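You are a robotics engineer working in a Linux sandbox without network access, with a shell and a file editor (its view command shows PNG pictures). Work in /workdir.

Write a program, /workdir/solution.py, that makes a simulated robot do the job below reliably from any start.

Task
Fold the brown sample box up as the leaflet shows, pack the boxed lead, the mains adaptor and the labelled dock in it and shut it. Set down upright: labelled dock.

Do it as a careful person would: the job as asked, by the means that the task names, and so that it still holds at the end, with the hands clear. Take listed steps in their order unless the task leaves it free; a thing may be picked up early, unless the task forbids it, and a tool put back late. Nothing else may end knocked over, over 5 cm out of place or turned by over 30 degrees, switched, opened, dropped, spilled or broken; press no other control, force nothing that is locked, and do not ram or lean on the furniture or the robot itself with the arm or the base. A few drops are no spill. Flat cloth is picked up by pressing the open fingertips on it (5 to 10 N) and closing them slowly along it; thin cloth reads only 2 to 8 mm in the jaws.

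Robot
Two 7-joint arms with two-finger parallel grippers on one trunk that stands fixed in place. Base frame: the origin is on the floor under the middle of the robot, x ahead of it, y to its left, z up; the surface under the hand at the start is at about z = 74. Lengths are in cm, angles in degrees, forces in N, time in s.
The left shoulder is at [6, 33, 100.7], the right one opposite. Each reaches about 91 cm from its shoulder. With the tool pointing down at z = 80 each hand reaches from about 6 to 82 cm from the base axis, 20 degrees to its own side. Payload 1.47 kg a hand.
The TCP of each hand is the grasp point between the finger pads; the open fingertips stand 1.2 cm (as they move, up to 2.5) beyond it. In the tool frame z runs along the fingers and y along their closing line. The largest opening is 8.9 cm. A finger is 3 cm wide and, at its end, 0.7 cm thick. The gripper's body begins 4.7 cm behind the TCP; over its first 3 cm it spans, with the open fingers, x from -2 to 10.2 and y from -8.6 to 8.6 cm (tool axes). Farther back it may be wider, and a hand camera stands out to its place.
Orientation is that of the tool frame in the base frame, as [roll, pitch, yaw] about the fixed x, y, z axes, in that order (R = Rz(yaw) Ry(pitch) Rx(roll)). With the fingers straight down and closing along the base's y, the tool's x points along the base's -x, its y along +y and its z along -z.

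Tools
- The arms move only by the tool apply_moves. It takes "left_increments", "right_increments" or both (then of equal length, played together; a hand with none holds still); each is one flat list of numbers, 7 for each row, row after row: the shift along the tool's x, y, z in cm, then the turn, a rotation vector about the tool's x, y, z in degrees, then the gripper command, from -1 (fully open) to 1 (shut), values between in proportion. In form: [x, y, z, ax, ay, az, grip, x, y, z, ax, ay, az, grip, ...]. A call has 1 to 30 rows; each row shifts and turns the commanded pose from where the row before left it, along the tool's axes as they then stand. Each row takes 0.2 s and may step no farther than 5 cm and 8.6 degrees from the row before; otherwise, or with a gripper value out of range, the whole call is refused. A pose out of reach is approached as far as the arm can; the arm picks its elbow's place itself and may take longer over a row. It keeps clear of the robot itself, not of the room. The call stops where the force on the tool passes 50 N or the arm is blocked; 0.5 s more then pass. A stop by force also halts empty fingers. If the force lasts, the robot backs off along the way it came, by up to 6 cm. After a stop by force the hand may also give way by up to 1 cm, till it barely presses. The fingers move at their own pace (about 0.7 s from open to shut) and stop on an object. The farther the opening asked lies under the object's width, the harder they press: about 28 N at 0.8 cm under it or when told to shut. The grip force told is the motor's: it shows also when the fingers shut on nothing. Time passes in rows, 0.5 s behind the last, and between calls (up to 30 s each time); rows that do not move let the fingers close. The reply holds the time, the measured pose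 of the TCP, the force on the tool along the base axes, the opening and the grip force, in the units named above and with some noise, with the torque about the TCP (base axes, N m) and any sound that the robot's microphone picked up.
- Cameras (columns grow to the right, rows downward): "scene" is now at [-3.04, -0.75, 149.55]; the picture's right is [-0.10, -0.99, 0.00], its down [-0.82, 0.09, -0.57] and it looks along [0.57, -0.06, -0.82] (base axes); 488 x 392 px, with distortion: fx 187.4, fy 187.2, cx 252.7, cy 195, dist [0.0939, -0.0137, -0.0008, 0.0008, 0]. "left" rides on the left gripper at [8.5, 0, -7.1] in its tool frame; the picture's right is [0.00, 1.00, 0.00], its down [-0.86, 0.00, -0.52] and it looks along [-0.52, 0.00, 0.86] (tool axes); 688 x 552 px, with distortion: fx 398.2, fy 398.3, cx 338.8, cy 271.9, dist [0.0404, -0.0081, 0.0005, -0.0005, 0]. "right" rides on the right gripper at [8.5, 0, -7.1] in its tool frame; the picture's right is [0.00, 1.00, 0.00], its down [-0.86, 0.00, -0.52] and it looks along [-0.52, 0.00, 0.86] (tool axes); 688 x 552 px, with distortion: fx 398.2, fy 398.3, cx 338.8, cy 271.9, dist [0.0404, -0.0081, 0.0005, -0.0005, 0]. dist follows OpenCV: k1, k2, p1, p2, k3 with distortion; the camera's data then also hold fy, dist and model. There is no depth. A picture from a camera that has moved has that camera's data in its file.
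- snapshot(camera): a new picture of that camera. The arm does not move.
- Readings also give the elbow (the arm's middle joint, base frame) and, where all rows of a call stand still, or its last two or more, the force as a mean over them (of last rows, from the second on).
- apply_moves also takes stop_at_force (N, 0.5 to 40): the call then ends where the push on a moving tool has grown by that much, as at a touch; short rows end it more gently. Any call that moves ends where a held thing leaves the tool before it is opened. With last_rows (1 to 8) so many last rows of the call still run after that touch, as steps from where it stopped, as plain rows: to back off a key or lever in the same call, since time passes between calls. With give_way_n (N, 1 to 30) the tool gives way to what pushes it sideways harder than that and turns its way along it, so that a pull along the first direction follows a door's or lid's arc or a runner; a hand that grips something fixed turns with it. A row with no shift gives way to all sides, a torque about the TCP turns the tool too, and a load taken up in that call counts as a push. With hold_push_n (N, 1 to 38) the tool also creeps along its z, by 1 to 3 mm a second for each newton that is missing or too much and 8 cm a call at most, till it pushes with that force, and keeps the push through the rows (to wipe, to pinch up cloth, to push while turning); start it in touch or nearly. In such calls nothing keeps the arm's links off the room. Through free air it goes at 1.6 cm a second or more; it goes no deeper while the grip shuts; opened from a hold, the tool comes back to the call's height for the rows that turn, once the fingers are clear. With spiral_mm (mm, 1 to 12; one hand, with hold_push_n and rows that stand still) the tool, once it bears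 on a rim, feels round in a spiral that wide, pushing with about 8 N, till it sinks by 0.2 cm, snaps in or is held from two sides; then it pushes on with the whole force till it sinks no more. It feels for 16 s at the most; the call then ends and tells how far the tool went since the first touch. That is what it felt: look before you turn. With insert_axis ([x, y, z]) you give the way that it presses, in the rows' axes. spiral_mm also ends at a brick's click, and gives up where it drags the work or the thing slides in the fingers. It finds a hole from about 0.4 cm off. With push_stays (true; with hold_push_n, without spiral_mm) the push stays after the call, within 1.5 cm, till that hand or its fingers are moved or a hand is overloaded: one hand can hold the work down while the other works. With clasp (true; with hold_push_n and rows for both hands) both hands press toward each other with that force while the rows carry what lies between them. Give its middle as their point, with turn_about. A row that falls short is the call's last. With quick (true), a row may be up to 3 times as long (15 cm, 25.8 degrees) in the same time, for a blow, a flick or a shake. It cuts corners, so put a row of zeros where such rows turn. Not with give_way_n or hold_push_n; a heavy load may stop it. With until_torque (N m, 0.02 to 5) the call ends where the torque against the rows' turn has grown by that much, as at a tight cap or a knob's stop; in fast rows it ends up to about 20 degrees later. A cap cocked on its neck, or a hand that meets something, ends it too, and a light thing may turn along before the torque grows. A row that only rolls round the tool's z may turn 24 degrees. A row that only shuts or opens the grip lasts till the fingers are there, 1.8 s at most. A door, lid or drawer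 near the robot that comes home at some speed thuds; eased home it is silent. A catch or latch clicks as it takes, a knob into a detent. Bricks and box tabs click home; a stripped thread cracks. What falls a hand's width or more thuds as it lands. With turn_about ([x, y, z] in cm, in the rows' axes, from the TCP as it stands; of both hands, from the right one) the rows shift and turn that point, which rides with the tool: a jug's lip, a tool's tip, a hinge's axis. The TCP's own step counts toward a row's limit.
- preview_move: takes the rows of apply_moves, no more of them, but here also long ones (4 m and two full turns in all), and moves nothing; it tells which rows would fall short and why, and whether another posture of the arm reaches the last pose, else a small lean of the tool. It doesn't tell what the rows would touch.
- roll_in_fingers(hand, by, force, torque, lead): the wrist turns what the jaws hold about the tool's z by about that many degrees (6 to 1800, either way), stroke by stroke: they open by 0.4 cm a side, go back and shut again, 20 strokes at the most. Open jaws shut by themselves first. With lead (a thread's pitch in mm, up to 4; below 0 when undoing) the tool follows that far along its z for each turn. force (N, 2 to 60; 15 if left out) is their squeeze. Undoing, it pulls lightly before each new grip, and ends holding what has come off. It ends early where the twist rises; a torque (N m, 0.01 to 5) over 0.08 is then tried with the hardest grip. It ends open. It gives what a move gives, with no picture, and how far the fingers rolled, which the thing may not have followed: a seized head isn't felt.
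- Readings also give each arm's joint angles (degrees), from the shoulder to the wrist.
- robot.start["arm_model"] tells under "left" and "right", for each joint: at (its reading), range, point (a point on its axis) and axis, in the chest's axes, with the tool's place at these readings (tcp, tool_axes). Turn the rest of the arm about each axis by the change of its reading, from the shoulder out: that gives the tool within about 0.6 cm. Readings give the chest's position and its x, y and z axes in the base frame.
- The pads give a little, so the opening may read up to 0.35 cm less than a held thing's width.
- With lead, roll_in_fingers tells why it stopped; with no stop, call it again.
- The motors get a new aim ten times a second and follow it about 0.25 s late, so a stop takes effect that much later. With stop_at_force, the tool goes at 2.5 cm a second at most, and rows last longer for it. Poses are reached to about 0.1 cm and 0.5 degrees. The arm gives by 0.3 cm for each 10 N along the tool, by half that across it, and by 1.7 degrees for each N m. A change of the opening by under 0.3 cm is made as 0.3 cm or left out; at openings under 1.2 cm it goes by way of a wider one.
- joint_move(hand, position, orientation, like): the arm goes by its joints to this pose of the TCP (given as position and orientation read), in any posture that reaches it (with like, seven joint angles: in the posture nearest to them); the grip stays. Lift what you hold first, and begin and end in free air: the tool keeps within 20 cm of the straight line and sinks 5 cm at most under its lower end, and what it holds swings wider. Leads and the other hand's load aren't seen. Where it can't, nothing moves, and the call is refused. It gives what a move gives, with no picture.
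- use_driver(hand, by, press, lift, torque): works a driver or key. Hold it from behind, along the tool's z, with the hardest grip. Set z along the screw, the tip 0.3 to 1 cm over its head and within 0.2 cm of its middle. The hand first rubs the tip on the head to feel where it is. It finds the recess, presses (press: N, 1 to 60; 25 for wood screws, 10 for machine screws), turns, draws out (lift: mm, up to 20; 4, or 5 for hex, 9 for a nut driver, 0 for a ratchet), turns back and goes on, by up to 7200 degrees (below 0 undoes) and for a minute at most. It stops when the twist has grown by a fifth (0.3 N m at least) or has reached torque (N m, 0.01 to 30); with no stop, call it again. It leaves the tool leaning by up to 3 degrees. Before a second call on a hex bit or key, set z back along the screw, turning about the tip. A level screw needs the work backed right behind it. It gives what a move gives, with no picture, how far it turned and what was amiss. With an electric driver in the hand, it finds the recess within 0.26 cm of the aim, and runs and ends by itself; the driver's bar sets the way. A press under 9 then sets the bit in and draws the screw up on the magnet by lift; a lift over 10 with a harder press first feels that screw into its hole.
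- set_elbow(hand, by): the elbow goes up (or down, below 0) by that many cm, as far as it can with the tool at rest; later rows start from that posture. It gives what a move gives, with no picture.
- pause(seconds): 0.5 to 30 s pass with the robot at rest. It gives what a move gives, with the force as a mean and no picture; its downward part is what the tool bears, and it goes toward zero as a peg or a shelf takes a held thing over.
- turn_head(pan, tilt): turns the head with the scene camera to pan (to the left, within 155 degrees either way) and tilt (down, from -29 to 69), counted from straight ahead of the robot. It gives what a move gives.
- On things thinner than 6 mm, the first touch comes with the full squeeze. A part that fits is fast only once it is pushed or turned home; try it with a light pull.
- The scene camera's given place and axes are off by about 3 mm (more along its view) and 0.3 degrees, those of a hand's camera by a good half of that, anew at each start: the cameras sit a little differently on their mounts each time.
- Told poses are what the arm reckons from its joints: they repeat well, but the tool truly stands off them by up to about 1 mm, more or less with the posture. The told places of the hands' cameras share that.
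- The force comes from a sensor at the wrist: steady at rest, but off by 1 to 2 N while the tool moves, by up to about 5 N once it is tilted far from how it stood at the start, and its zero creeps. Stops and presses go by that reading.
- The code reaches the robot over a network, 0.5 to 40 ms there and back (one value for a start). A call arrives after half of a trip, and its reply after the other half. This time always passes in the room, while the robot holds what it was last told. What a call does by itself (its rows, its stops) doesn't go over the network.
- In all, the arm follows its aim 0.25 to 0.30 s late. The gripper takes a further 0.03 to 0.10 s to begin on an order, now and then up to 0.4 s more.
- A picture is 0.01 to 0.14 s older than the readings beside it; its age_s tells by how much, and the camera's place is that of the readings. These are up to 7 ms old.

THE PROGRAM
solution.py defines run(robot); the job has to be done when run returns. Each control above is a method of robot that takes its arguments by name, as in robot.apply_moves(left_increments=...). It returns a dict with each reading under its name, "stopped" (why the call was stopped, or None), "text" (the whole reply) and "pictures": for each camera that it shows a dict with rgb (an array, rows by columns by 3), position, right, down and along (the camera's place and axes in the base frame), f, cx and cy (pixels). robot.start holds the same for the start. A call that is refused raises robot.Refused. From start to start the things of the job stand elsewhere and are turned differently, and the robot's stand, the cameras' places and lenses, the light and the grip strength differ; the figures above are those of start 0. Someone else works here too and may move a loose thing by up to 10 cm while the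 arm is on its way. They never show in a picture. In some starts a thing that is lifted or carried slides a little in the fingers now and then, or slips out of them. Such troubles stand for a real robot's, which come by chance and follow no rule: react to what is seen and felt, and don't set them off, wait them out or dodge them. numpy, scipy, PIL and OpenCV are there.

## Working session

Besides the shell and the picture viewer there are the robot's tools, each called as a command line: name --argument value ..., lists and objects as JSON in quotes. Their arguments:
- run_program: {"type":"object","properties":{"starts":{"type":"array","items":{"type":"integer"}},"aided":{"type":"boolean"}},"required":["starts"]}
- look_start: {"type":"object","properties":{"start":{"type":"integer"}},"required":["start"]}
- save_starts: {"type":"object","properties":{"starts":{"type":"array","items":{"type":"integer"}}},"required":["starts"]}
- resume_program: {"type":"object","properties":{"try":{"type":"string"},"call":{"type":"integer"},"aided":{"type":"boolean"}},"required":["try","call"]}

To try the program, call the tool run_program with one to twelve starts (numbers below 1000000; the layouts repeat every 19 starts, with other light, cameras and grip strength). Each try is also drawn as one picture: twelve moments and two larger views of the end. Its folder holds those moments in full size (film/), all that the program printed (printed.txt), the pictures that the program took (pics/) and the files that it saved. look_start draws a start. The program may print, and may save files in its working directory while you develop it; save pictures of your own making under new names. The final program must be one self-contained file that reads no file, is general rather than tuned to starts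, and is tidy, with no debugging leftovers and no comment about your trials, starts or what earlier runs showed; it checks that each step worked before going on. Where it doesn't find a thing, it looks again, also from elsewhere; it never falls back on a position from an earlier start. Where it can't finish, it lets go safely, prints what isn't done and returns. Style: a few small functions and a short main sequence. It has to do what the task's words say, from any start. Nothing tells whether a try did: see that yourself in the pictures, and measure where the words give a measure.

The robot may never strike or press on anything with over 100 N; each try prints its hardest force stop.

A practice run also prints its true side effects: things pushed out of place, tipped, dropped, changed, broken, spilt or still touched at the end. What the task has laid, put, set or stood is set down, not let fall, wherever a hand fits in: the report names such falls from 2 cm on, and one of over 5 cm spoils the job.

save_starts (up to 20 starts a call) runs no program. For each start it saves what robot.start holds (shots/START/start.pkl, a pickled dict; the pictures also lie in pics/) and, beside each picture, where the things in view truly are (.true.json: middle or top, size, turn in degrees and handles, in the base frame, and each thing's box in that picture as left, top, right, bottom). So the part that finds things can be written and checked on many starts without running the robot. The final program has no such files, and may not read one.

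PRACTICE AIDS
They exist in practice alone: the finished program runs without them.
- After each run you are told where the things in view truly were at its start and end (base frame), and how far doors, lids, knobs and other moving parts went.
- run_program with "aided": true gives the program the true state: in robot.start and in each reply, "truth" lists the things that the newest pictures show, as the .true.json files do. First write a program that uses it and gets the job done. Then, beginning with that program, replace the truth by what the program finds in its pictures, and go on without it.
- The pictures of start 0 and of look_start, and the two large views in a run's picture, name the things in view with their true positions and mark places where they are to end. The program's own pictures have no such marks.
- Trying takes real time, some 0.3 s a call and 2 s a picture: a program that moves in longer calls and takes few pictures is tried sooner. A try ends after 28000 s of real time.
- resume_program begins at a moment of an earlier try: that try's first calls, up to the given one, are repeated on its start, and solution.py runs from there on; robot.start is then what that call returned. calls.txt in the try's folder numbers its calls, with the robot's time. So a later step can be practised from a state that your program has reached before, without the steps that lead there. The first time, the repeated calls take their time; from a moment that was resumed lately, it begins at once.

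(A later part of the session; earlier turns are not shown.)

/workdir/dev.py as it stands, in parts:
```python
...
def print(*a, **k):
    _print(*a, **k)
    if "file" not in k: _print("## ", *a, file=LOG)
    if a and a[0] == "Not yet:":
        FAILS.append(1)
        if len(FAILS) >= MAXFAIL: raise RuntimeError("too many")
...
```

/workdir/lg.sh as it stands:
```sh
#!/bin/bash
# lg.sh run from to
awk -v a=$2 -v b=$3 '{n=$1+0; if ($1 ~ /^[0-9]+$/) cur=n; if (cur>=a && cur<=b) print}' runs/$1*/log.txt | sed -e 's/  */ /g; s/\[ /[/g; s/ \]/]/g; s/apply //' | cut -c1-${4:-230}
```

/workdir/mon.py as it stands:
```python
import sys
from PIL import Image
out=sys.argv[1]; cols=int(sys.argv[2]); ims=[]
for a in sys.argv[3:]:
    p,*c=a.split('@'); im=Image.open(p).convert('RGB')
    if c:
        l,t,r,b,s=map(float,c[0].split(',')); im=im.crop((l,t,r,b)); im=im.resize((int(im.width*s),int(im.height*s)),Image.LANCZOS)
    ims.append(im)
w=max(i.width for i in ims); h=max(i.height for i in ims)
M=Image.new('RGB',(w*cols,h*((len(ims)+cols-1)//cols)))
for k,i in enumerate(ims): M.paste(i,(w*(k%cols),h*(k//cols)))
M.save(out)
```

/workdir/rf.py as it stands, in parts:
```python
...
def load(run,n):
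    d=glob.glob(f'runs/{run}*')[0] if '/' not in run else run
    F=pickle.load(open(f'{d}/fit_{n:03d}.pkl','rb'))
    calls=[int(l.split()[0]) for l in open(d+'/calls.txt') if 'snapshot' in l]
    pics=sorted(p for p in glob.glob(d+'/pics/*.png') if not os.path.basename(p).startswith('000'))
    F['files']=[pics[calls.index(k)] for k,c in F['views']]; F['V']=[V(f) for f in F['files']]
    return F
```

run_program --starts '[6,25,44,9,28,47]' --aided true

```text
start 6: the program ran to its end; ended at 18 s after 9 calls; force stops 1, the hardest at 62 N; side effects: sample box front is still touched; picture: runs/058_start6/film.png
truly, at the start (base frame, cm): brown sample box middle [48.8, 29.3, 74.2], turned -31.0 degrees; boxed lead middle [55.9, -33.7, 75.4], turned -156.0 degrees; brown sample box inside top [48.9, 29.4, 74.3], turned -31.0 degrees; mains adaptor middle [52.8, -26.1, 75.7], turned -161.0 degrees; labelled dock middle [49.5, -18.2, 76.8], turned -154.0 degrees; yellow tray middle [52.8, -26.1, 74.6], turned -158.0 degrees; brown sample box front wall middle [42.7, 19.2, 74.2], turned to 0.0 degrees (shut 90.0, open 0.0); brown sample box wall top middle [40.8, 16.2, 74.2], turned to -0.0 degrees (shut 90.0, open 0.0); brown sample box inner wall middle [39.1, 13.3, 74.2], turned to -0.0 degrees (shut 90.0, open 0.0); brown sample box left front ear middle [30.8, 27.1, 74.2], turned to 0.0 degrees (shut 90.0, open 0.0); brown sample box right front ear middle [55.2, 12.2, 74.2], turned to 0.0 degrees (shut 90.0, open 0.0); brown sample box left side middle [36.6, 36.7, 74.2], turned to 0.0 degrees (shut 90.0, open 0.0); brown sample box right side middle [61.0, 21.8, 74.2], turned to -0.0 degrees (shut 90.0, open 0.0); brown sample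 box back wall middle [55.0, 39.4, 74.2], turned to 0.6 degrees (shut 90.0, open 0.0); polishing cloth middle [74.4, -37.8, 76.2], its own corners [[74.2, -35.4, 74.3], [64.8, -38.6, 74.1], [76.6, -34.5, 79.1], [85.9, -39.0, 74.1]], 19% lying open; brown sample box left back ear middle [42.5, 46.3, 74.2], turned to 0.0 degrees (shut 90.0, open 0.0)
truly, at the end (base frame, cm): brown sample box middle [49.0, 29.8, 74.2], turned -31.0 degrees; brown sample box inside top [49.1, 29.9, 74.3], turned -31.0 degrees; mains adaptor middle [52.8, -26.1, 75.7], turned -161.0 degrees; labelled dock middle [49.5, -18.2, 76.8], turned -154.0 degrees; brown sample box front wall middle [42.8, 19.7, 74.1], turned to 0.0 degrees (shut 90.0, open 0.0); brown sample box wall top middle [41.0, 16.7, 74.2], turned to 1.0 degrees (shut 90.0, open 0.0); brown sample box inner wall middle [39.2, 13.8, 74.2], turned to 0.1 degrees (shut 90.0, open 0.0); brown sample box right front ear middle [55.3, 12.7, 74.2], turned to 0.3 degrees (shut 90.0, open 0.0); brown sample box left front ear middle [30.9, 27.6, 74.2], turned to 0.3 degrees (shut 90.0, open 0.0); brown sample box right side middle [61.2, 22.3, 74.2], turned to 0.4 degrees (shut 90.0, open 0.0); brown sample box left side middle [36.8, 37.3, 74.2], turned to 0.4 degrees (shut 90.0, open 0.0); brown sample box back wall middle [55.1, 39.9, 74.2], turned to 0.7 degrees (shut 90.0, open 0.0); brown sample box right back ear middle [67.0, 31.9, 74.2], turned to 0.0 degrees (shut 90.0, open 0.0); brown sample box left back ear middle [42.7, 46.9, 74.2], turned to 0.0 degrees (shut 90.0, open 0.0); brown sample box left lid wing middle [50.0, 56.7, 74.5], turned to -0.0 degrees (shut 90.0, open 0.0); brown sample box lid middle [61.0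, 49.5, 74.5], turned to 0.7 degrees (shut 90.0, open 0.0)
truly, parts that move: brown sample box front wall turns from 90 (shut) to 0 (open) degrees: 0 at the start, 0 to 0.1 on the way, 0 at the end; brown sample box wall top turns from 90 (shut) to 0 (open) degrees: -0 at the start, -0 to 1 on the way, 1 at the end; brown sample box inner wall turns from 90 (shut) to 0 (open) degrees: -0 at the start, -0 to 0.1 on the way, 0.1 at the end; brown sample box left front ear turns from 90 (shut) to 0 (open) degrees: 0 at the start, 0 to 0.3 on the way, 0.3 at the end; brown sample box right front ear turns from 90 (shut) to 0 (open) degrees: 0 at the start, 0 to 0.3 on the way, 0.3 at the end; brown sample box left side turns from 90 (shut) to 0 (open) degrees: 0 at the start, 0 to 0.4 on the way, 0.4 at the end; brown sample box right side turns from 90 (shut) to 0 (open) degrees: -0 at the start, -0 to 0.4 on the way, 0.4 at the end; brown sample box back wall turns from 90 (shut) to 0 (open) degrees: 0.6 at the start, 0.6 to 0.7 on the way, 0.7 at the end
TROUBLE stopped in row 3 (right hand): the force on the tool passed its limit at 62 N (the readings are from after the stop); the commanded pose is now the measured one
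t=18 calls=9 (48.8,29.2,-121.6) err(-0.2,-0.6,-0.6) tilt 0/0

start 25: the program ran to its end; ended at 43 s after 23 calls; force stops 0; side effects: staff tee was pushed out of place; sample box is still touched; picture: runs/058_start25/film.png
truly, at the start (base frame, cm): brown sample box middle [48.8, 29.2, 74.2], turned -31.0 degrees; boxed lead middle [55.9, -33.7, 75.4], turned -156.0 degrees; brown sample box inside top [48.9, 29.4, 74.3], turned -31.0 degrees; mains adaptor middle [52.8, -26.1, 75.7], turned -161.0 degrees; labelled dock middle [49.5, -18.3, 76.8], turned -154.0 degrees; yellow tray middle [52.8, -26.1, 74.6], turned -158.0 degrees; brown sample box wall top middle [40.8, 16.2, 74.2], turned to -0.0 degrees (shut 90.0, open 0.0); brown sample box front wall middle [42.7, 19.2, 74.2], turned to 0.0 degrees (shut 90.0, open 0.0); brown sample box inner wall middle [39.1, 13.3, 74.2], turned to -0.0 degrees (shut 90.0, open 0.0); brown sample box right front ear middle [55.2, 12.2, 74.2], turned to 0.0 degrees (shut 90.0, open 0.0); brown sample box left front ear middle [30.8, 27.1, 74.2], turned to 0.0 degrees (shut 90.0, open 0.0); brown sample box right side middle [61.1, 21.8, 74.2], turned to -0.0 degrees (shut 90.0, open 0.0); brown sample box left side middle [36.6, 36.7, 74.2], turned to 0.0 degrees (shut 90.0, open 0.0); polishing cloth middle [74.4, -37.8, 76.2], its own corners [[74.2, -35.5, 74.3], [64.8, -38.6, 74.1], [76.6, -34.5, 79.1], [85.9, -39.0, 74.1]], 19% lying open; brown sample box back wall middle [55.0, 39.3, 74.2], turned to 0.6 degrees (shut 90.0, open 0.0); brown sample box right back ear middle [66.9, 31.4, 74.2], turned to 0.0 degrees (shut 90.0, open 0.0)
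truly, at the end (base frame, cm): brown sample box middle [51.5, 32.3, 74.2], turned -32.0 degrees; boxed lead middle [55.9, -33.7, 75.4], turned -156.0 degrees; brown sample box inside top [51.6, 32.5, 74.3], turned -32.0 degrees; mains adaptor middle [52.8, -26.1, 75.7], turned -161.0 degrees; labelled dock middle [49.5, -18.3, 76.8], turned -154.0 degrees; brown sample box inner wall middle [41.6, 16.4, 74.2], turned to 0.3 degrees (shut 90.0, open 0.0); brown sample box lid flap middle [69.4, 61.2, 74.5], turned to -1.0 degrees (shut 90.0, open 0.0); brown sample box lid middle [63.7, 52.0, 74.4], turned to 0.4 degrees (shut 90.0, open 0.0); brown sample box wall top middle [43.4, 19.3, 74.2], turned to 0.3 degrees (shut 90.0, open 0.0); grey t-shirt middle [75.2, 64.7, 77.9], its own corners (two of the hem, then the upper outer ends) [[76.8, 55.3, 74.2], [72.5, 64.8, 74.1], [87.0, 55.5, 75.4], [70.0, 59.1, 74.1]], the middle of its top edge [77.6, 74.2, 74.3], 11% lying open; brown sample box front wall middle [45.2, 22.3, 74.2], turned to 0.2 degrees (shut 90.0, open 0.0); brown sample box right lid wing middle [75.1, 45.4, 74.4], turned to -0.0 degrees (shut 90.0, open 0.0); brown sample box left lid wing middle [52.8, 59.3, 74.4], turned to -0.0 degrees (shut 90.0, open 0.0); brown sample box left front ear middle [33.4, 30.3, 74.2], turned to 1.0 degrees (shut 90.0, open 0.0); brown sample box back wall middle [57.7, 42.4, 74.2], turned to 0.7 degrees (shut 90.0, open 0.0); brown sample box right back ear middle [69.6, 34.4, 74.2], turned to 0.2 degrees (shut 90.0, open 0.0)
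truly, parts that move: brown sample box wall top turns from 90 (shut) to 0 (open) degrees: -0 at the start, -0.2 to 1 on the way, 0.3 at the end; brown sample box front wall turns from 90 (shut) to 0 (open) degrees: 0 at the start, 0 to 0.9 on the way, 0.2 at the end; brown sample box inner wall turns from 90 (shut) to 0 (open) degrees: -0 at the start, -0 to 0.4 on the way, 0.3 at the end; brown sample box right front ear turns from 90 (shut) to 0 (open) degrees: 0 at the start, 0 to 1 on the way, 0.9 at the end; brown sample box left front ear turns from 90 (shut) to 0 (open) degrees: 0 at the start, 0 to 1 on the way, 1 at the end; brown sample box right side turns from 90 (shut) to 0 (open) degrees: -0 at the start, -0 to 0.1 on the way, 0.1 at the end; brown sample box left side turns from 90 (shut) to 0 (open) degrees: 0 at the start, 0 to 0 on the way, 0 at the end; brown sample box back wall turns from 90 (shut) to 0 (open) degrees: 0.6 at the start, 0 to 0.8 on the way, 0.7 at the end
TROUBLE stopped in row 13 (right hand): the arm was blocked; the commanded pose is now the measured one
t=43 calls=23 (46.2,26.1,-121.2) err(-5.3,-6.2,0.8) tilt 0/0

start 44: the program ran to its end; ended at 50 s after 24 calls; force stops 0; side effects: sample box inner is still touched; sample box flap is still touched; staff tee is still touched; picture: runs/058_start44/film.png
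truly, at the start (base frame, cm): brown sample box middle [48.8, 29.3, 74.2], turned -31.0 degrees; boxed lead middle [55.9, -33.7, 75.4], turned -156.0 degrees; brown sample box inside top [48.9, 29.4, 74.3], turned -31.0 degrees; mains adaptor middle [52.8, -26.1, 75.7], turned -161.0 degrees; labelled dock middle [49.5, -18.2, 76.8], turned -154.0 degrees; brown sample box front wall middle [42.7, 19.2, 74.2], turned to 0.0 degrees (shut 90.0, open 0.0); brown sample box wall top middle [40.8, 16.2, 74.2], turned to -0.0 degrees (shut 90.0, open 0.0); brown sample box inner wall middle [39.1, 13.3, 74.2], turned to -0.0 degrees (shut 90.0, open 0.0); yellow tray middle [52.8, -26.1, 74.6], turned -158.0 degrees; brown sample box left front ear middle [30.8, 27.1, 74.2], turned to 0.0 degrees (shut 90.0, open 0.0); brown sample box left side middle [36.6, 36.7, 74.2], turned to 0.0 degrees (shut 90.0, open 0.0); brown sample box right front ear middle [55.2, 12.2, 74.2], turned to 0.0 degrees (shut 90.0, open 0.0); brown sample box right side middle [61.0, 21.8, 74.2], turned to -0.0 degrees (shut 90.0, open 0.0); brown sample box back wall middle [55.0, 39.4, 74.2], turned to 0.6 degrees (shut 90.0, open 0.0); brown sample box left back ear middle [42.5, 46.3, 74.2], turned to 0.0 degrees (shut 90.0, open 0.0); brown sample box right back ear middle [66.9, 31.4, 74.2], turned to 0.0 degrees (shut 90.0, open 0.0)
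truly, at the end (base frame, cm): brown sample box middle [49.2, 29.4, 74.4], turned -33.0 degrees; boxed lead middle [55.9, -33.7, 75.4], turned -156.0 degrees; brown sample box inside top [49.3, 29.5, 74.5], turned -33.0 degrees; mains adaptor middle [52.8, -26.1, 75.7], turned -161.0 degrees; labelled dock middle [49.5, -18.2, 76.8], turned -154.0 degrees; brown sample box inner wall middle [39.0, 13.6, 74.1], turned to 0.2 degrees (shut 90.0, open 0.0); brown sample box lid flap middle [67.7, 57.9, 74.6], turned to -2.8 degrees (shut 90.0, open 0.0); brown sample box wall top middle [40.9, 16.5, 74.2], turned to 0.2 degrees (shut 90.0, open 0.0); brown sample box front wall middle [42.8, 19.4, 74.2], turned to 0.7 degrees (shut 90.0, open 0.0); grey t-shirt middle [74.6, 63.7, 78.1], its own corners (two of the hem, then the upper outer ends) [[75.7, 52.7, 74.2], [71.4, 63.4, 74.2], [86.0, 54.3, 75.3], [68.0, 54.3, 74.1]], the middle of its top edge [76.5, 73.2, 74.3], 11% lying open; brown sample box lid middle [61.8, 48.8, 74.8], turned to -2.5 degrees (shut 90.0, open 0.0); brown sample box left front ear middle [31.1, 27.7, 74.2], turned to 1.3 degrees (shut 90.0, open 0.0); brown sample box right lid wing middle [73.0, 41.9, 74.8], turned to -0.1 degrees (shut 90.0, open 0.0); brown sample box left lid wing middle [51.0, 56.2, 74.8], turned to -0.1 degrees (shut 90.0, open 0.0); brown sample box left side middle [37.2, 37.1, 74.4], turned to 0.0 degrees (shut 90.0, open 0.0); brown sample box back wall middle [55.6, 39.3, 74.7], turned to 1.3 degrees (shut 90.0, open 0.0)
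truly, parts that move: brown sample box front wall turns from 90 (shut) to 0 (open) degrees: 0 at the start, 0 to 1.2 on the way, 0.7 at the end; brown sample box wall top turns from 90 (shut) to 0 (open) degrees: -0 at the start, -0 to 0.4 on the way, 0.2 at the end; brown sample box inner wall turns from 90 (shut) to 0 (open) degrees: -0 at the start, -0 to 0.2 on the way, 0.2 at the end; brown sample box left front ear turns from 90 (shut) to 0 (open) degrees: 0 at the start, 0 to 1.3 on the way, 1.3 at the end; brown sample box left side turns from 90 (shut) to 0 (open) degrees: 0 at the start, 0 to 0 on the way, 0 at the end; brown sample box right front ear turns from 90 (shut) to 0 (open) degrees: 0 at the start, 0 to 1.3 on the way, 1.3 at the end; brown sample box right side turns from 90 (shut) to 0 (open) degrees: -0 at the start, -0 to -0 on the way, 0 at the end; brown sample box back wall turns from 90 (shut) to 0 (open) degrees: 0.6 at the start, 0.4 to 1.3 on the way, 1.3 at the end
TROUBLE stopped in row 13 (right hand): the arm was blocked; the commanded pose is now the measured one
t=50 calls=24 (46.2,26.9,-121.4) err(-3.0,-2.4,1.6) tilt 0/1 li=0/-2 fl=0/-3

start 9: the program ran to its end; ended at 58 s after 31 calls; force stops 1, the hardest at 69 N; side effects: sample box lid is still touched; staff tee is still touched; picture: runs/058_start9/film.png
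truly, at the start (base frame, cm): brown sample box middle [50.9, 33.8, 74.3], turned -13.0 degrees; boxed lead middle [42.1, -24.4, 75.4], turned -124.0 degrees; brown sample box inside top [50.9, 33.9, 74.4], turned -13.0 degrees; mains adaptor middle [35.5, -19.5, 75.7], turned -129.0 degrees; labelled dock middle [28.6, -14.6, 76.8], turned -122.0 degrees; brown sample box left front ear middle [34.5, 25.9, 74.2], turned to 0.1 degrees (shut 90.0, open 0.0); brown sample box front wall middle [48.3, 22.2, 74.3], turned to 0.1 degrees (shut 90.0, open 0.0); brown sample box wall top middle [47.5, 18.8, 74.3], turned to -0.0 degrees (shut 90.0, open 0.0); brown sample box inner wall middle [46.8, 15.5, 74.3], turned to -0.0 degrees (shut 90.0, open 0.0); brown sample box left side middle [36.9, 36.9, 74.2], turned to 1.1 degrees (shut 90.0, open 0.0); yellow tray middle [35.5, -19.5, 74.6], turned -126.0 degrees; brown sample box right front ear middle [62.4, 19.6, 74.4], turned to -0.0 degrees (shut 90.0, open 0.0); brown sample box left back ear middle [39.4, 47.9, 74.2], turned to 0.8 degrees (shut 90.0, open 0.0); brown sample box right side middle [64.8, 30.6, 74.4], turned to -0.1 degrees (shut 90.0, open 0.0); brown sample box back wall middle [53.5, 45.3, 74.3], turned to 0.8 degrees (shut 90.0, open 0.0); box leaflet middle [79.5, 22.5, 87.3], turned -94.0 degrees
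truly, at the end (base frame, cm): brown sample box middle [50.6, 33.9, 74.3], turned -16.0 degrees; boxed lead middle [42.1, -24.4, 75.4], turned -124.0 degrees; brown sample box inside top [50.7, 34.1, 74.4], turned -16.0 degrees; mains adaptor middle [35.5, -19.5, 75.7], turned -129.0 degrees; labelled dock middle [28.6, -14.6, 76.8], turned -122.0 degrees; brown sample box right lid wing middle [69.9, 52.8, 74.6], turned to -1.9 degrees (shut 90.0, open 0.0); brown sample box inner wall middle [45.4, 15.9, 74.3], turned to -0.2 degrees (shut 90.0, open 0.0); brown sample box wall top middle [46.3, 19.2, 74.3], turned to -0.1 degrees (shut 90.0, open 0.0); grey t-shirt middle [74.4, 63.4, 78.1], its own corners (two of the hem, then the upper outer ends) [[74.7, 51.5, 74.2], [71.7, 63.6, 74.1], [86.2, 54.6, 75.3], [67.8, 54.0, 74.1]], the middle of its top edge [77.1, 73.6, 74.2], 12% lying open; brown sample box lid middle [57.2, 56.1, 74.5], turned to 0.4 degrees (shut 90.0, open 0.0); brown sample box lid flap middle [60.2, 66.5, 74.7], turned to -0.3 degrees (shut 90.0, open 0.0); brown sample box front wall middle [47.3, 22.6, 74.3], turned to 0.4 degrees (shut 90.0, open 0.0); brown sample box right back ear middle [67.5, 40.7, 74.5], turned to 0.7 degrees (shut 90.0, open 0.0); brown sample box back wall middle [54.0, 45.3, 74.3], turned to 0.4 degrees (shut 90.0, open 0.0); brown sample box left front ear middle [33.7, 27.1, 74.2], turned to 0.8 degrees (shut 90.0, open 0.0); brown sample box right front ear middle [61.2, 19.1, 74.4], turned to 0.8 degrees (shut 90.0, open 0.0)
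truly, parts that move: brown sample box left front ear turns from 90 (shut) to 0 (open) degrees: 0.1 at the start, 0.1 to 0.9 on the way, 0.8 at the end; brown sample box front wall turns from 90 (shut) to 0 (open) degrees: 0.1 at the start, 0 to 1 on the way, 0.4 at the end; brown sample box wall top turns from 90 (shut) to 0 (open) degrees: -0 at the start, -0.2 to 0.3 on the way, -0.1 at the end; brown sample box inner wall turns from 90 (shut) to 0 (open) degrees: -0 at the start, -0.2 to 0.4 on the way, -0.2 at the end; brown sample box left side turns from 90 (shut) to 0 (open) degrees: 1.1 at the start, 1.1 to 1.1 on the way, 1.1 at the end; brown sample box right front ear turns from 90 (shut) to 0 (open) degrees: -0 at the start, -0 to 0.9 on the way, 0.8 at the end; brown sample box left back ear turns from 90 (shut) to 0 (open) degrees: 0.8 at the start, 0.8 to 0.8 on the way, 0.8 at the end; brown sample box right side turns from 90 (shut) to 0 (open) degrees: -0.1 at the start, -0.1 to 0 on the way, 0 at the end
TROUBLE stopped in row 10 (right hand): the force on the tool passed its limit at 69 N (the readings are from after the stop); the commanded pose is now the measured one
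t=58 calls=31 (44.8,23.7,-102.5) err(-5.8,-10.2,3.5) tilt 0/1 w+=0/-2

start 28: the program ran to its end; ended at 58 s after 31 calls; force stops 0; side effects: staff tee was pushed out of place; picture: runs/058_start28/film.png
truly, at the start (base frame, cm): brown sample box middle [50.9, 33.8, 74.3], turned -13.0 degrees; boxed lead middle [42.1, -24.4, 75.4], turned -124.0 degrees; brown sample box inside top [50.9, 33.9, 74.4], turned -13.0 degrees; mains adaptor middle [35.5, -19.5, 75.7], turned -129.0 degrees; labelled dock middle [28.6, -14.6, 76.8], turned -122.0 degrees; brown sample box front wall middle [48.3, 22.2, 74.3], turned to 0.1 degrees (shut 90.0, open 0.0); brown sample box wall top middle [47.5, 18.8, 74.3], turned to -0.0 degrees (shut 90.0, open 0.0); brown sample box left front ear middle [34.5, 25.9, 74.2], turned to 0.1 degrees (shut 90.0, open 0.0); brown sample box left side middle [36.9, 36.9, 74.2], turned to 1.1 degrees (shut 90.0, open 0.0); brown sample box inner wall middle [46.8, 15.5, 74.3], turned to -0.0 degrees (shut 90.0, open 0.0); yellow tray middle [35.5, -19.5, 74.6], turned -126.0 degrees; brown sample box back wall middle [53.5, 45.3, 74.3], turned to 0.8 degrees (shut 90.0, open 0.0); brown sample box right front ear middle [62.4, 19.6, 74.4], turned to -0.0 degrees (shut 90.0, open 0.0); brown sample box right side middle [64.8, 30.6, 74.4], turned to -0.1 degrees (shut 90.0, open 0.0); brown sample box left back ear middle [39.4, 47.9, 74.2], turned to 0.8 degrees (shut 90.0, open 0.0); brown sample box right back ear middle [67.3, 41.6, 74.4], turned to -0.0 degrees (shut 90.0, open 0.0)
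truly, at the end (base frame, cm): brown sample box middle [52.1, 44.4, 74.4], turned -22.0 degrees; boxed lead middle [42.1, -24.4, 75.4], turned -124.0 degrees; brown sample box inside top [52.2, 44.5, 74.5], turned -22.0 degrees; mains adaptor middle [35.5, -19.5, 75.7], turned -129.0 degrees; labelled dock middle [28.6, -14.6, 76.8], turned -122.0 degrees; brown sample box right back ear middle [69.6, 49.6, 74.8], turned to 0.8 degrees (shut 90.0, open 0.0); brown sample box right lid wing middle [73.0, 61.4, 74.8], turned to -2.0 degrees (shut 90.0, open 0.0); brown sample box back wall middle [56.5, 55.4, 74.5], turned to 0.4 degrees (shut 90.0, open 0.0); brown sample box lid middle [60.6, 65.9, 74.6], turned to 0.2 degrees (shut 90.0, open 0.0); grey t-shirt middle [77.7, 68.8, 78.1], its own corners (two of the hem, then the upper outer ends) [[76.4, 57.6, 75.1], [75.6, 70.0, 75.0], [87.1, 57.5, 75.5], [70.1, 63.3, 74.6]], the middle of its top edge [82.1, 76.8, 73.0], 11% lying open; brown sample box right side middle [65.4, 39.1, 74.7], turned to 1.1 degrees (shut 90.0, open 0.0); brown sample box inner wall middle [45.2, 27.0, 74.4], turned to 0.0 degrees (shut 90.0, open 0.0); brown sample box lid flap middle [64.6, 76.0, 74.8], turned to -0.4 degrees (shut 90.0, open 0.0); brown sample box wall top middle [46.5, 30.1, 74.4], turned to 0.1 degrees (shut 90.0, open 0.0); brown sample box left lid wing middle [48.5, 71.1, 74.4], turned to 0.5 degrees (shut 90.0, open 0.0); brown sample box left back ear middle [43.0, 60.1, 74.3], turned to 0.7 degrees (shut 90.0, open 0.0)
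truly, parts that move: brown sample box front wall turns from 90 (shut) to 0 (open) degrees: 0.1 at the start, -0 to 1.1 on the way, 0.4 at the end; brown sample box wall top turns from 90 (shut) to 0 (open) degrees: -0 at the start, -0.2 to 0.5 on the way, 0.1 at the end; brown sample box left front ear turns from 90 (shut) to 0 (open) degrees: 0.1 at the start, 0.1 to 1.1 on the way, 1 at the end; brown sample box left side turns from 90 (shut) to 0 (open) degrees: 1.1 at the start, 1 to 1.1 on the way, 1 at the end; brown sample box inner wall turns from 90 (shut) to 0 (open) degrees: -0 at the start, -0 to 0.5 on the way, 0 at the end; brown sample box back wall turns from 90 (shut) to 0 (open) degrees: 0.8 at the start, -0.1 to 1.3 on the way, 0.4 at the end; brown sample box right front ear turns from 90 (shut) to 0 (open) degrees: -0 at the start, -0 to 1 on the way, 1 at the end; brown sample box right side turns from 90 (shut) to 0 (open) degrees: -0.1 at the start, -0.1 to 1.1 on the way, 1.1 at the end
TROUBLE stopped in row 13 (right hand): the arm was blocked; the commanded pose is now the measured one
t=58 calls=31 (44.6,23.9,-102.6) err(-7.6,-20.5,9.4) tilt 0/1 w+=0/-2

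start 47: the program ran to its end; ended at 37 s after 17 calls; force stops 1, the hardest at 50 N; side effects: sample box front is still touched; sample box lid is still touched; staff tee is still touched; picture: runs/058_start47/film.png
truly, at the start (base frame, cm): brown sample box middle [50.9, 33.8, 74.3], turned -13.0 degrees; boxed lead middle [42.1, -24.4, 75.4], turned -124.0 degrees; brown sample box inside top [50.9, 33.9, 74.4], turned -13.0 degrees; mains adaptor middle [35.5, -19.5, 75.7], turned -129.0 degrees; labelled dock middle [28.6, -14.6, 76.8], turned -122.0 degrees; yellow tray middle [35.5, -19.5, 74.6], turned -126.0 degrees; brown sample box left front ear middle [34.5, 25.9, 74.2], turned to 0.1 degrees (shut 90.0, open 0.0); brown sample box front wall middle [48.3, 22.2, 74.3], turned to 0.1 degrees (shut 90.0, open 0.0); brown sample box wall top middle [47.5, 18.8, 74.3], turned to -0.0 degrees (shut 90.0, open 0.0); brown sample box inner wall middle [46.8, 15.5, 74.3], turned to -0.0 degrees (shut 90.0, open 0.0); brown sample box left side middle [36.9, 36.9, 74.2], turned to 1.1 degrees (shut 90.0, open 0.0); brown sample box left back ear middle [39.4, 47.9, 74.2], turned to 0.8 degrees (shut 90.0, open 0.0); brown sample box right front ear middle [62.4, 19.6, 74.4], turned to -0.0 degrees (shut 90.0, open 0.0); brown sample box back wall middle [53.5, 45.3, 74.3], turned to 0.8 degrees (shut 90.0, open 0.0); brown sample box right side middle [64.8, 30.6, 74.4], turned to -0.1 degrees (shut 90.0, open 0.0)
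truly, at the end (base frame, cm): brown sample box middle [47.2, 39.6, 74.1], turned -28.0 degrees; boxed lead middle [42.1, -24.4, 75.4], turned -124.0 degrees; brown sample box inside top [47.3, 39.7, 74.3], turned -28.0 degrees; mains adaptor middle [35.5, -19.5, 75.7], turned -129.0 degrees; labelled dock middle [28.6, -14.6, 76.8], turned -122.0 degrees; brown sample box right lid wing middle [69.8, 54.2, 74.4], turned to -3.0 degrees (shut 90.0, open 0.0); brown sample box right front ear middle [54.6, 22.9, 74.2], turned to 0.5 degrees (shut 90.0, open 0.0); grey t-shirt middle [75.0, 62.8, 78.2], its own corners (two of the hem, then the upper outer ends) [[74.3, 52.0, 74.2], [72.5, 63.5, 74.2], [86.5, 54.1, 75.2], [68.2, 55.6, 74.2]], the middle of its top edge [77.2, 73.2, 74.4], 12% lying open; brown sample box wall top middle [40.1, 26.0, 74.2], turned to 0.7 degrees (shut 90.0, open 0.0); brown sample box front wall middle [41.7, 29.1, 74.1], turned to -0.0 degrees (shut 90.0, open 0.0); brown sample box lid middle [58.0, 60.0, 74.5], turned to 1.5 degrees (shut 90.0, open 0.0); brown sample box inner wall middle [38.5, 23.0, 74.2], turned to -0.0 degrees (shut 90.0, open 0.0); brown sample box right back ear middle [65.1, 42.8, 74.2], turned to 0.3 degrees (shut 90.0, open 0.0); brown sample box lid flap middle [63.1, 69.6, 75.0], turned to 1.1 degrees (shut 90.0, open 0.0); brown sample box right side middle [59.9, 32.9, 74.2], turned to 0.0 degrees (shut 90.0, open 0.0); brown sample box back wall middle [52.8, 50.0, 74.2], turned to 0.7 degrees (shut 90.0, open 0.0)
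truly, parts that move: brown sample box left front ear turns from 90 (shut) to 0 (open) degrees: 0.1 at the start, 0.1 to 0.5 on the way, 0.5 at the end; brown sample box front wall turns from 90 (shut) to 0 (open) degrees: 0.1 at the start, -0 to 0.3 on the way, -0 at the end; brown sample box wall top turns from 90 (shut) to 0 (open) degrees: -0 at the start, -0 to 0.7 on the way, 0.7 at the end; brown sample box inner wall turns from 90 (shut) to 0 (open) degrees: -0 at the start, -0 to -0 on the way, -0 at the end; brown sample box left side turns from 90 (shut) to 0 (open) degrees: 1.1 at the start, 1.1 to 1.1 on the way, 1.1 at the end; brown sample box left back ear turns from 90 (shut) to 0 (open) degrees: 0.8 at the start, 0.8 to 0.8 on the way, 0.8 at the end; brown sample box right front ear turns from 90 (shut) to 0 (open) degrees: -0 at the start, -0 to 0.5 on the way, 0.5 at the end; brown sample box back wall turns from 90 (shut) to 0 (open) degrees: 0.8 at the start, 0.7 to 1.1 on the way, 0.7 at the end
TROUBLE stopped in row 6 (right hand): the force on the tool passed its limit at 50 N (the readings are from after the stop); the commanded pose is now the measured one
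t=37 calls=17 (51.5,33.5,-102.8) err(4.3,-6.1,15.2) tilt 0/0 w+=0/-3
```

```bash
cd /workdir; for s in 6 25 44 28; do echo "--- $s"; ./lg.sh 058_start$s/ 6 40 190 2>/dev/null | head -0; awk '{print}' runs/058_start$s/log.txt | sed -e 's/  */ /g; s/\[ /[/g; s/ \]/]/g; s/apply //; s/<shirt_test//' | grep -E "^[0-9]" | tail -n +6 | cut -c1-200; done; ls runs/058_start25/pics | grep left.png
```

```text
--- 6
6 13s travel<press r[42.3 18.8 84.3] F[-0.1 0. 0.2] w0.0/23 q[53 34 2 92 -1 48 87] e[18.4 -16.2 121.9] 
7 16s press r[42.3 18.9 77.2] F[0.1 0.3 0.8] w0.0/23 
8 18s press r[42.4 18.9 76.8] F[-1.9 -3.1 10.6] w0.0/0 {to=1 box[49. 29.8 74.2 -31. 0.]} STOP stopped in row 3 (right hand): the force on the tool passed its limit at 62 N (the readings are from after
9 18s snaps scene view<dev_view 
--- 25
6 13s travel<press r[42.1 18.9 84.3] F[0.2 0.1 0.] w0.0/19 q[52 34 4 91 -2 48 87] e[18.6 -16.3 121.9] 
7 16s press r[42.1 19. 77.4] F[-0.1 -0.1 -0.2] w0.0/20 
8 19s press r[42.3 19.3 76.6] F[-5. -7.9 20.8] w0.0/18 {box[49.3 29.8 74.2 -32. 0.]} 
9 22s travel l[64.9 51.9 81.5] F[-0.2 0.9 0.] w0.0/20 q[-22 38 5 88 -4 54 -50] e[26.9 40.9 120.4] {fl=-2} 
10 24s shirt_test l[65. 52. 77.5] F[-0.5 0.3 0.] w0.0/19 
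11 26s shirt_test l[65. 52. 77.] F[-1.2 0.4 2.] w0.0/18 {li=1} 
12 26s snaps left view<dev_view 
13 28s rake l[66.6 54.1 77.1] F[-3.6 -3.6 4.7] w0.0/18 {t-shirt[73.4 62.4 78.1 0. 0.]} 
14 30s rake l[67.5 54.9 77.1] F[-12.1 -13.9 6.] w0.0/18 {li=0 box[50. 30.5 74.2 -32. 0.] t-shirt[74. 63. 78. 0. 0.]} 
15 32s rake l[68.4 55.8 77.1] F[-17.8 -22.7 5.6] w0.0/19 {to=1 li=-1 fl=-0 box[50.7 31.3 74.3 -32. 1.] t-shirt[74.7 63.8 77.9 0. 0.]} 
16 34s drag l[66.9 54.7 77.] F[0.8 2.7 6.6] w0.0/18 r[40.3 16.2 76.7] F[3.7 4.5 12.1] w0.0/19 {to=-0 li=1 e++=1 e+-=1 box[49.9 30.4 74.1 -31. 0.]} 
17 35s shirt_test r[40.2 16.2 76.6] F[-3.1 -4.4 27.5] w0.0/18 {fl=-1} 
18 37s rake l[67.6 55.1 77.] F[-9.2 -9.9 5.6] w0.0/18 {li=-0} 
19 39s rake l[68.6 56.1 77.1] F[-14.6 -18.5 5.1] w0.0/19 {li=-1 box[50.9 31.5 74.4 -32. 1.] t-shirt[75. 64.3 77.9 0. 0.]} 
20 39s snaps left view<dev_view 
21 40s shirt_test l[68.6 56.2 77.3] F[-13.4 -18.2 2.7] w0.0/19 
22 43s drag r[38.5 13.6 76.6] F[0.1 -0.5 0.4] w0.0/20 {li=0 box[51.5 32.3 74.1 -32. 0.] t-shirt[75.2 64.7 77.9 0. 0.]} STOP stopped in row 13 (right hand): the arm was blocked; the commanded pose is n
23 43s snaps scene view<dev_view 
--- 44
6 13s travel<press r[42. 19.7 84.3] F[0.2 -0.1 -0.2] w0.0/23 q[55 35 1 90 0 48 87] e[18.2 -15.7 121.6] 
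7 16s press r[42. 19.8 77.3] F[0.3 0.1 -0.1] w0.0/22 
8 19s press r[42.2 20.1 76.7] F[-5.3 -7.8 20.8] w0.0/22 
9 25s travel l[65.7 53.1 80.3] F[-0.2 -0.3 -0.2] w8.5/0 q[-31 43 17 85 -14 54 -136] e[26.9 43.9 118.9] 
10 27s shirt_test l[65.6 53.1 76.4] F[-0.1 -0.1 0.3] w8.5/0 {fl=-1} 
11 28s shirt_test l[65.7 53.2 76.] F[-0.7 -0.6 1.8] w8.6/2 
12 28s snaps left view<dev_view 
13 31s rake l[67.4 55.5 76.] F[-2.5 -3.6 5.1] w8.4/2 {t-shirt[73.3 62.5 78.2 0. 0.]} 
14 33s rake l[68.5 57.1 76.] F[-2.8 -3. 3.7] w8.4/1 {t-shirt[73.9 63.4 78.1 0. 0.]} 
15 36s shirt_test l[68.5 57.5 77.] F[-2.2 -0.1 6.3] w1.2/27 {li=-2 fl=-0 e++=1 e+-=1 box[49.3 29.9 74.2 -32. 0.]} 
16 38s rake l[69.4 58.1 77.] F[-11. -11.1 4.7] w1.1/23 {fl=-1 box[49.7 30.1 74.2 -32. 1.] t-shirt[74.6 63.8 78.1 0. 0.]} 
17 40s drag l[67.7 56. 77.] F[1.6 2.9 6.8] w1.1/22 r[40.1 17. 76.7] F[4. 4.3 10.8] w0.0/22 {fl=-0 box[48.2 28.2 74.2 -32. 0.] t-shirt[73.9 62.9 78.1 0. 0.]} 
18 42s shirt_test r[40.1 17. 76.7] F[-3.4 -6.4 27.2] w0.0/22 
19 43s rake l[68.3 56.4 77.] F[-9.6 -10.7 6.2] w1.1/22 
20 45s rake l[69.5 57.6 77.2] F[-12.5 -15.4 4.2] w1.1/22 {fr=1 fl=-4 box[49. 29. 74.3 -33. 1.] t-shirt[74.6 63.6 78.1 0. 0.]} 
21 45s snaps left view<dev_view 
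22 46s shirt_test l[69.4 57.6 77.2] F[-9.3 -14.2 0.7] w1.1/22 
23 50s drag r[38.4 14.6 76.7] F[-0.6 -1.4 3.2] w0.0/23 {fl=-3} STOP stopped in row 13 (right hand): the arm was blocked; the commanded pose is now the measured one 
24 50s snaps scene view<dev_view 
--- 28
6 13s travel<press r[47.4 22.4 84.2] F[-0.2 0.9 -0.2] w0.0/23 q[42 49 16 68 -11 59 70] e[23.8 -14.8 116.1] 
7 16s press r[47.4 22.5 77.2] F[-0.1 0.6 0.3] w0.0/22 
8 18s press r[47.6 22.8 76.6] F[-5.6 -7.3 20.] w0.0/22 
9 23s travel l[63.5 52.1 81.5] F[-0.3 0.2 0.] w0.0/23 q[-23 36 5 92 -4 52 -45] e[26. 40.9 121.3] 
10 25s shirt_test l[63.5 52.1 77.4] F[-0.1 0.5 0.] w0.0/23 {ba=1 w+=-1} 
11 26s shirt_test l[63.5 52.2 77.1] F[-0.5 0.2 2.4] w0.0/22 {li=3} 
12 26s snaps left view<dev_view 
13 29s rake l[65. 54.5 77.3] F[-1.7 -3.3 5.2] w0.0/22 {li=0 fl=1 w+=-2 box[51.4 34.2 74.3 -14. 1.] t-shirt[73.5 62. 78.3 0. 0.]} 
14 30s rake l[65.9 56.3 77.2] F[-1.8 -3.2 5.] w0.0/22 
15 32s rake l[66.7 58.3 77.2] F[-2. -0.9 2.2] w0.0/22 {t-shirt[74.2 63. 78.2 0. 0.]} 
16 34s drag l[65.2 55. 77.1] F[0.9 2.6 7.1] w0.0/22 r[45.8 19.4 76.6] F[2.9 5.4 9.7] w0.0/22 {w+=-1 box[50.2 31.6 74.2 -14. 0.] t-shirt[73.3 61.5 78. 0. 0.]} 
17 36s shirt_test r[45.8 19.4 76.6] F[-4.7 -5.7 26.5] w0.0/22 
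18 38s rake l[65.9 56.3 77.2] F[-2. -1.9 3.9] w0.0/22 {li=-1} 
19 39s rake l[66.7 57.8 77.2] F[-7.8 -6.4 5.4] w0.0/22 {t-shirt[74. 62.5 78. 0. 0.]} 
20 41s drag l[65.2 54.9 77.2] F[1.5 2.2 7.] w0.0/22 r[43.9 15.9 76.6] F[2.7 5.9 10.5] w0.0/22 {box[49.4 29.4 74.2 -15. 0.] t-shirt[73.3 61.1 77.9 0. 0.]} 
21 43s shirt_test r[43.9 15.9 76.6] F[-3.9 -3.9 26.8] w0.0/22 
22 45s rake l[65.8 56. 77.3] F[-6.1 -4.8 5.7] w0.0/22 
23 47s rake l[66.7 56.8 77.3] F[-11.6 -16. 5.3] w0.0/23 {fr=1 fl=0 w+=-2 e++=1 e+-=1 box[49.9 30. 74.3 -16. 1.] t-shirt[73.9 61.9 77.9 0. 0.]} 
24 49s drag l[65.3 54.9 77.3] F[0.7 2.6 7.4] w0.0/23 r[42. 12.4 76.6] F[3.2 6.3 11.7] w0.0/22 {box[48.9 28.3 74.2 -15. 0.] t-shirt[73.2 60.9 77.9 0. 0.]} 
25 50s shirt_test r[42. 12.4 76.6] F[-3.5 -2.8 27.5] w0.0/22 
26 52s rake l[65.9 55.3 77.3] F[-7.3 -11.9 5.9] w0.0/22 
27 54s rake l[66.8 56.3 77.4] F[-12. -20.3 5.7] w0.0/22 {ba=-0 fl=-1 box[49.8 29.6 74.5 -16. 1.] t-shirt[73.9 61.6 77.9 0. 0.]} 
28 54s snaps left view<dev_view 
29 55s shirt_test l[66.8 56.4 77.5] F[-9.6 -18.4 1.9] w0.0/22 
30 58s drag r[40.5 9.6 76.6] F[-0.1 1.4 0.5] w0.0/22 {s+=1 box[52.4 44.3 74.4 -21. 1.] t-shirt[77.7 68.9 78.1 0. 0.]} STOP stopped in row 13 (right hand): the arm was blocked; the commanded pose is no
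31 58s snaps scene view<dev_view 
000_left.png
015_left.png
026_left.png
```

```bash
cd /workdir; ls runs/058_start{44,28,9}/pics | grep left.png | tr '\n' ' '; python3 mon.py v.png 3 runs/058_start25/pics/0{15,26}_left.png runs/058_start44/pics/027_left.png runs/058_start28/pics/015_left.png $(ls runs/058_start28/pics/0[23]*_left.png) $(ls runs/058_start9/pics/0[23]*_left.png)
```

```text
000_left.png 015_left.png 036_left.png 000_left.png 015_left.png 027_left.png 000_left.png 015_left.png 036_left.png 
```

View /workdir/v.png

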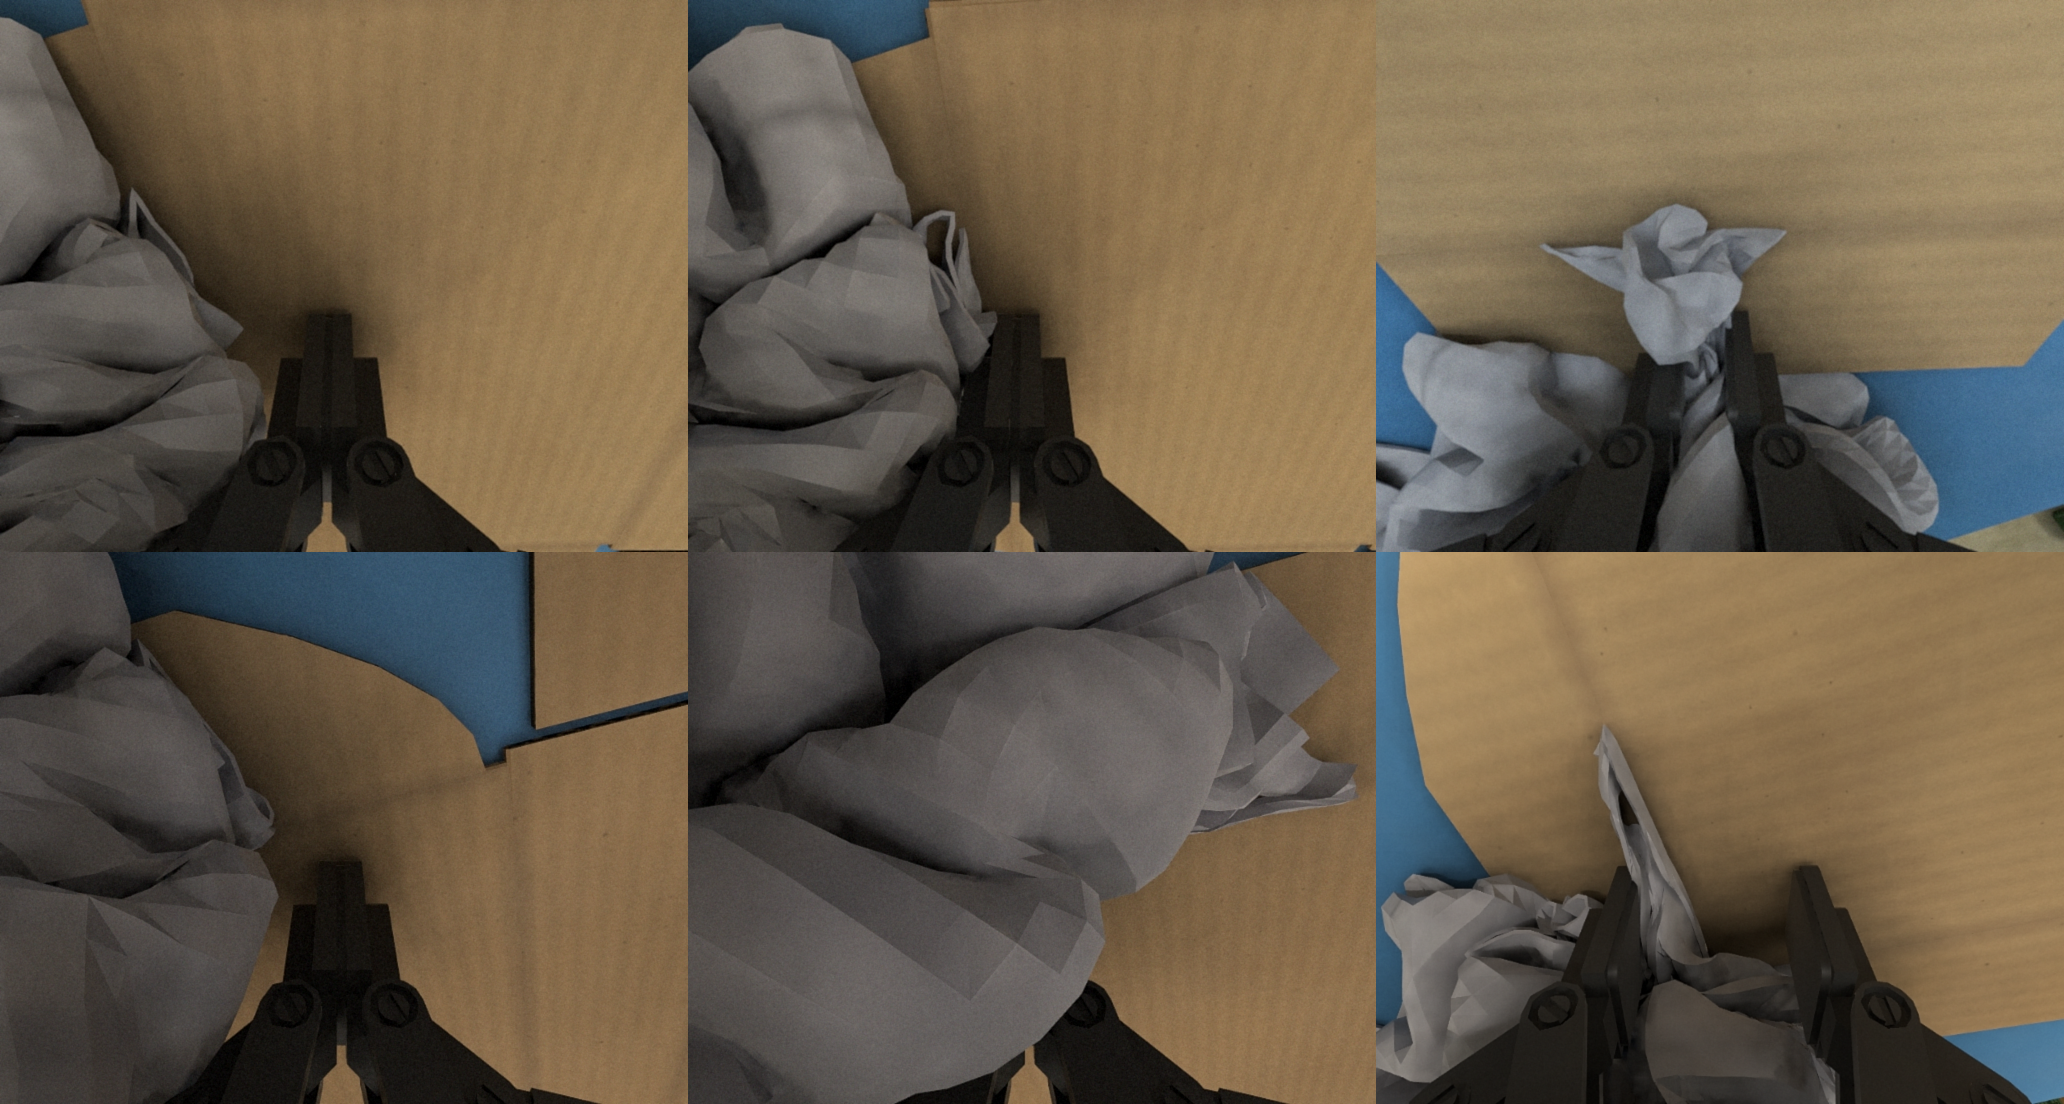

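```bash
cd /workdir; for s in 9 47; do echo "--- $s"; awk '{print}' runs/058_start$s/log.txt | sed -e 's/  */ /g; s/\[ /[/g; s/ \]/]/g; s/apply //; s/<shirt_test//' | grep -E "^[0-9]" | tail -n +11 | cut -c1-170; done; python3 -c "
import json
for n in (6,9):
    import pickle
    t=json.load(open(__import__('glob').glob(f'shots/{n}/pics/*left.true.json')[0]))
    t=t if isinstance(t,list) else t['things']
    print([x for x in t if 'shirt' in x['name']])
"; python3 mon.py v.png 2 runs/058_start44/pics/027_left.png@100,120,520,400,2 runs/058_start9/pics/036_left.png@100,120,520,400,2
```

```text
--- 9
11 28s shirt_test l[63.6 51.8 77.1] F[-0.2 -0.5 2.1] w4.5/1 {li=2} 
12 28s snaps left view<dev_view 
13 30s rake l[65.1 54.1 77.2] F[-0.6 -3.8 4.4] w4.5/1 {li=1} 
14 32s rake l[66. 55.8 77.4] F[-1. -5.4 4.] w4.5/1 {t-shirt[73.8 62.3 78.4 0. 0.]} 
15 34s rake l[66.9 57.6 77.4] F[-3.7 -6.6 5.5] w4.5/0 {fl=-1 t-shirt[74.2 63.2 78.4 0. 0.]} 
16 36s drag l[65.2 54.8 77.2] F[1.1 2.2 6.8] w4.5/1 r[46.1 19.3 76.7] F[2.2 5. 9.9] w0.0/21 {box[50.3 32.1 74.2 -13. 0.] t-shirt[73.4 62.1 78.2 0. 0.]} 
17 38s shirt_test r[46.1 19.3 76.6] F[-6.3 -7. 26.9] w0.0/20 
18 39s rake l[65.8 55.7 77.4] F[-4.4 -7.3 4.9] w4.5/0 
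19 41s rake l[66.7 56.8 77.4] F[-9.9 -15. 4.7] w4.5/0 {fr=1 ba=0 li=-0 box[50.8 32.7 74.3 -13. 1.] t-shirt[73.9 62.8 78.2 0. 0.]} 
20 43s drag l[65.2 54.8 77.2] F[1.6 2.5 6.8] w4.5/1 r[44.3 15.8 76.7] F[2.2 5.3 10.3] w0.0/21 {box[50.1 31.2 74.2 -13. 1.] t-shirt[73.4 62. 78.2 0. 0.]} 
21 45s shirt_test r[44.3 15.8 76.6] F[-4.5 -4.6 26.9] w0.0/21 
22 46s rake l[65.9 55.4 77.2] F[-5.7 -10.2 4.4] w4.5/0 
23 48s rake l[66.8 56.5 77.2] F[-7.7 -15.9 3.5] w4.5/0 {fl=-0 box[50.9 32.1 74.3 -14. 1.] t-shirt[74. 62.6 78.2 0. 0.]} 
24 50s drag l[65.4 54.6 77.1] F[1.8 1.7 6.7] w4.5/2 r[42.5 12.3 76.7] F[2.3 5. 10.9] w0.0/21 {fr=0 li=1 box[50.1 30.9 74.2 -13. 0.] t-shirt[73.5 62. 78.1 0. 0.]} 
25 52s shirt_test r[42.5 12.3 76.7] F[-3.6 -3.6 27.2] w0.0/21 
26 54s rake l[66. 55.3 77.1] F[-5.3 -10.2 4.5] w4.5/1 {li=-1 w+=-3} 
27 55s rake l[66.8 56.2 77.1] F[-10.3 -18.7 5.1] w4.5/0 {box[50.9 31.7 74.3 -14. 1.] t-shirt[73.9 62.5 78.1 0. 0.]} 
28 55s snaps left view<dev_view 
29 56s shirt_test l[66.7 56.3 77.1] F[-8.8 -16.6 1.4] w4.5/1 
30 58s drag r[41.6 10.7 76.5] F[0. 0. 0.2] w0.0/22 {li=0 w+=-2 box[50.7 33.9 74.3 -16. 1.] t-shirt[74.4 63.4 78.1 0. 0.]} STOP stopped in row 10 (right hand): the force o
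31 58s snaps scene view<dev_view 
--- 47
11 27s shirt_test l[64.7 51. 76.1] F[0. 0. 1.4] w8.6/1 {li=2} 
12 27s snaps left view<dev_view 
13 30s rake l[66.1 53.5 76.] F[-1.6 -2.3 4.2] w8.6/2 {fl=-1 w+=-3 t-shirt[74.2 61.6 78.4 0. 0.]} 
14 32s rake l[67. 55.2 76.1] F[-1.5 -3.2 4.4] w8.6/1 {li=0 t-shirt[74.4 62.1 78.3 0. 0.]} 
15 35s shirt_test l[67.6 55.4 77.3] F[5.7 -0.5 5.3] w1.1/26 {t-shirt[74. 62.4 78.3 0. 0.]} 
16 37s rake l[68.1 55.9 77.3] F[2. -0.5 1.2] w0.6/14 {li=2 fl=1 box[47.2 39.6 74.2 -28. 0.] t-shirt[75. 62.8 78.3 0. 0.]} STOP stopped in row 6 (right hand): the force on
17 37s snaps scene view<dev_view 
[]
[]
```

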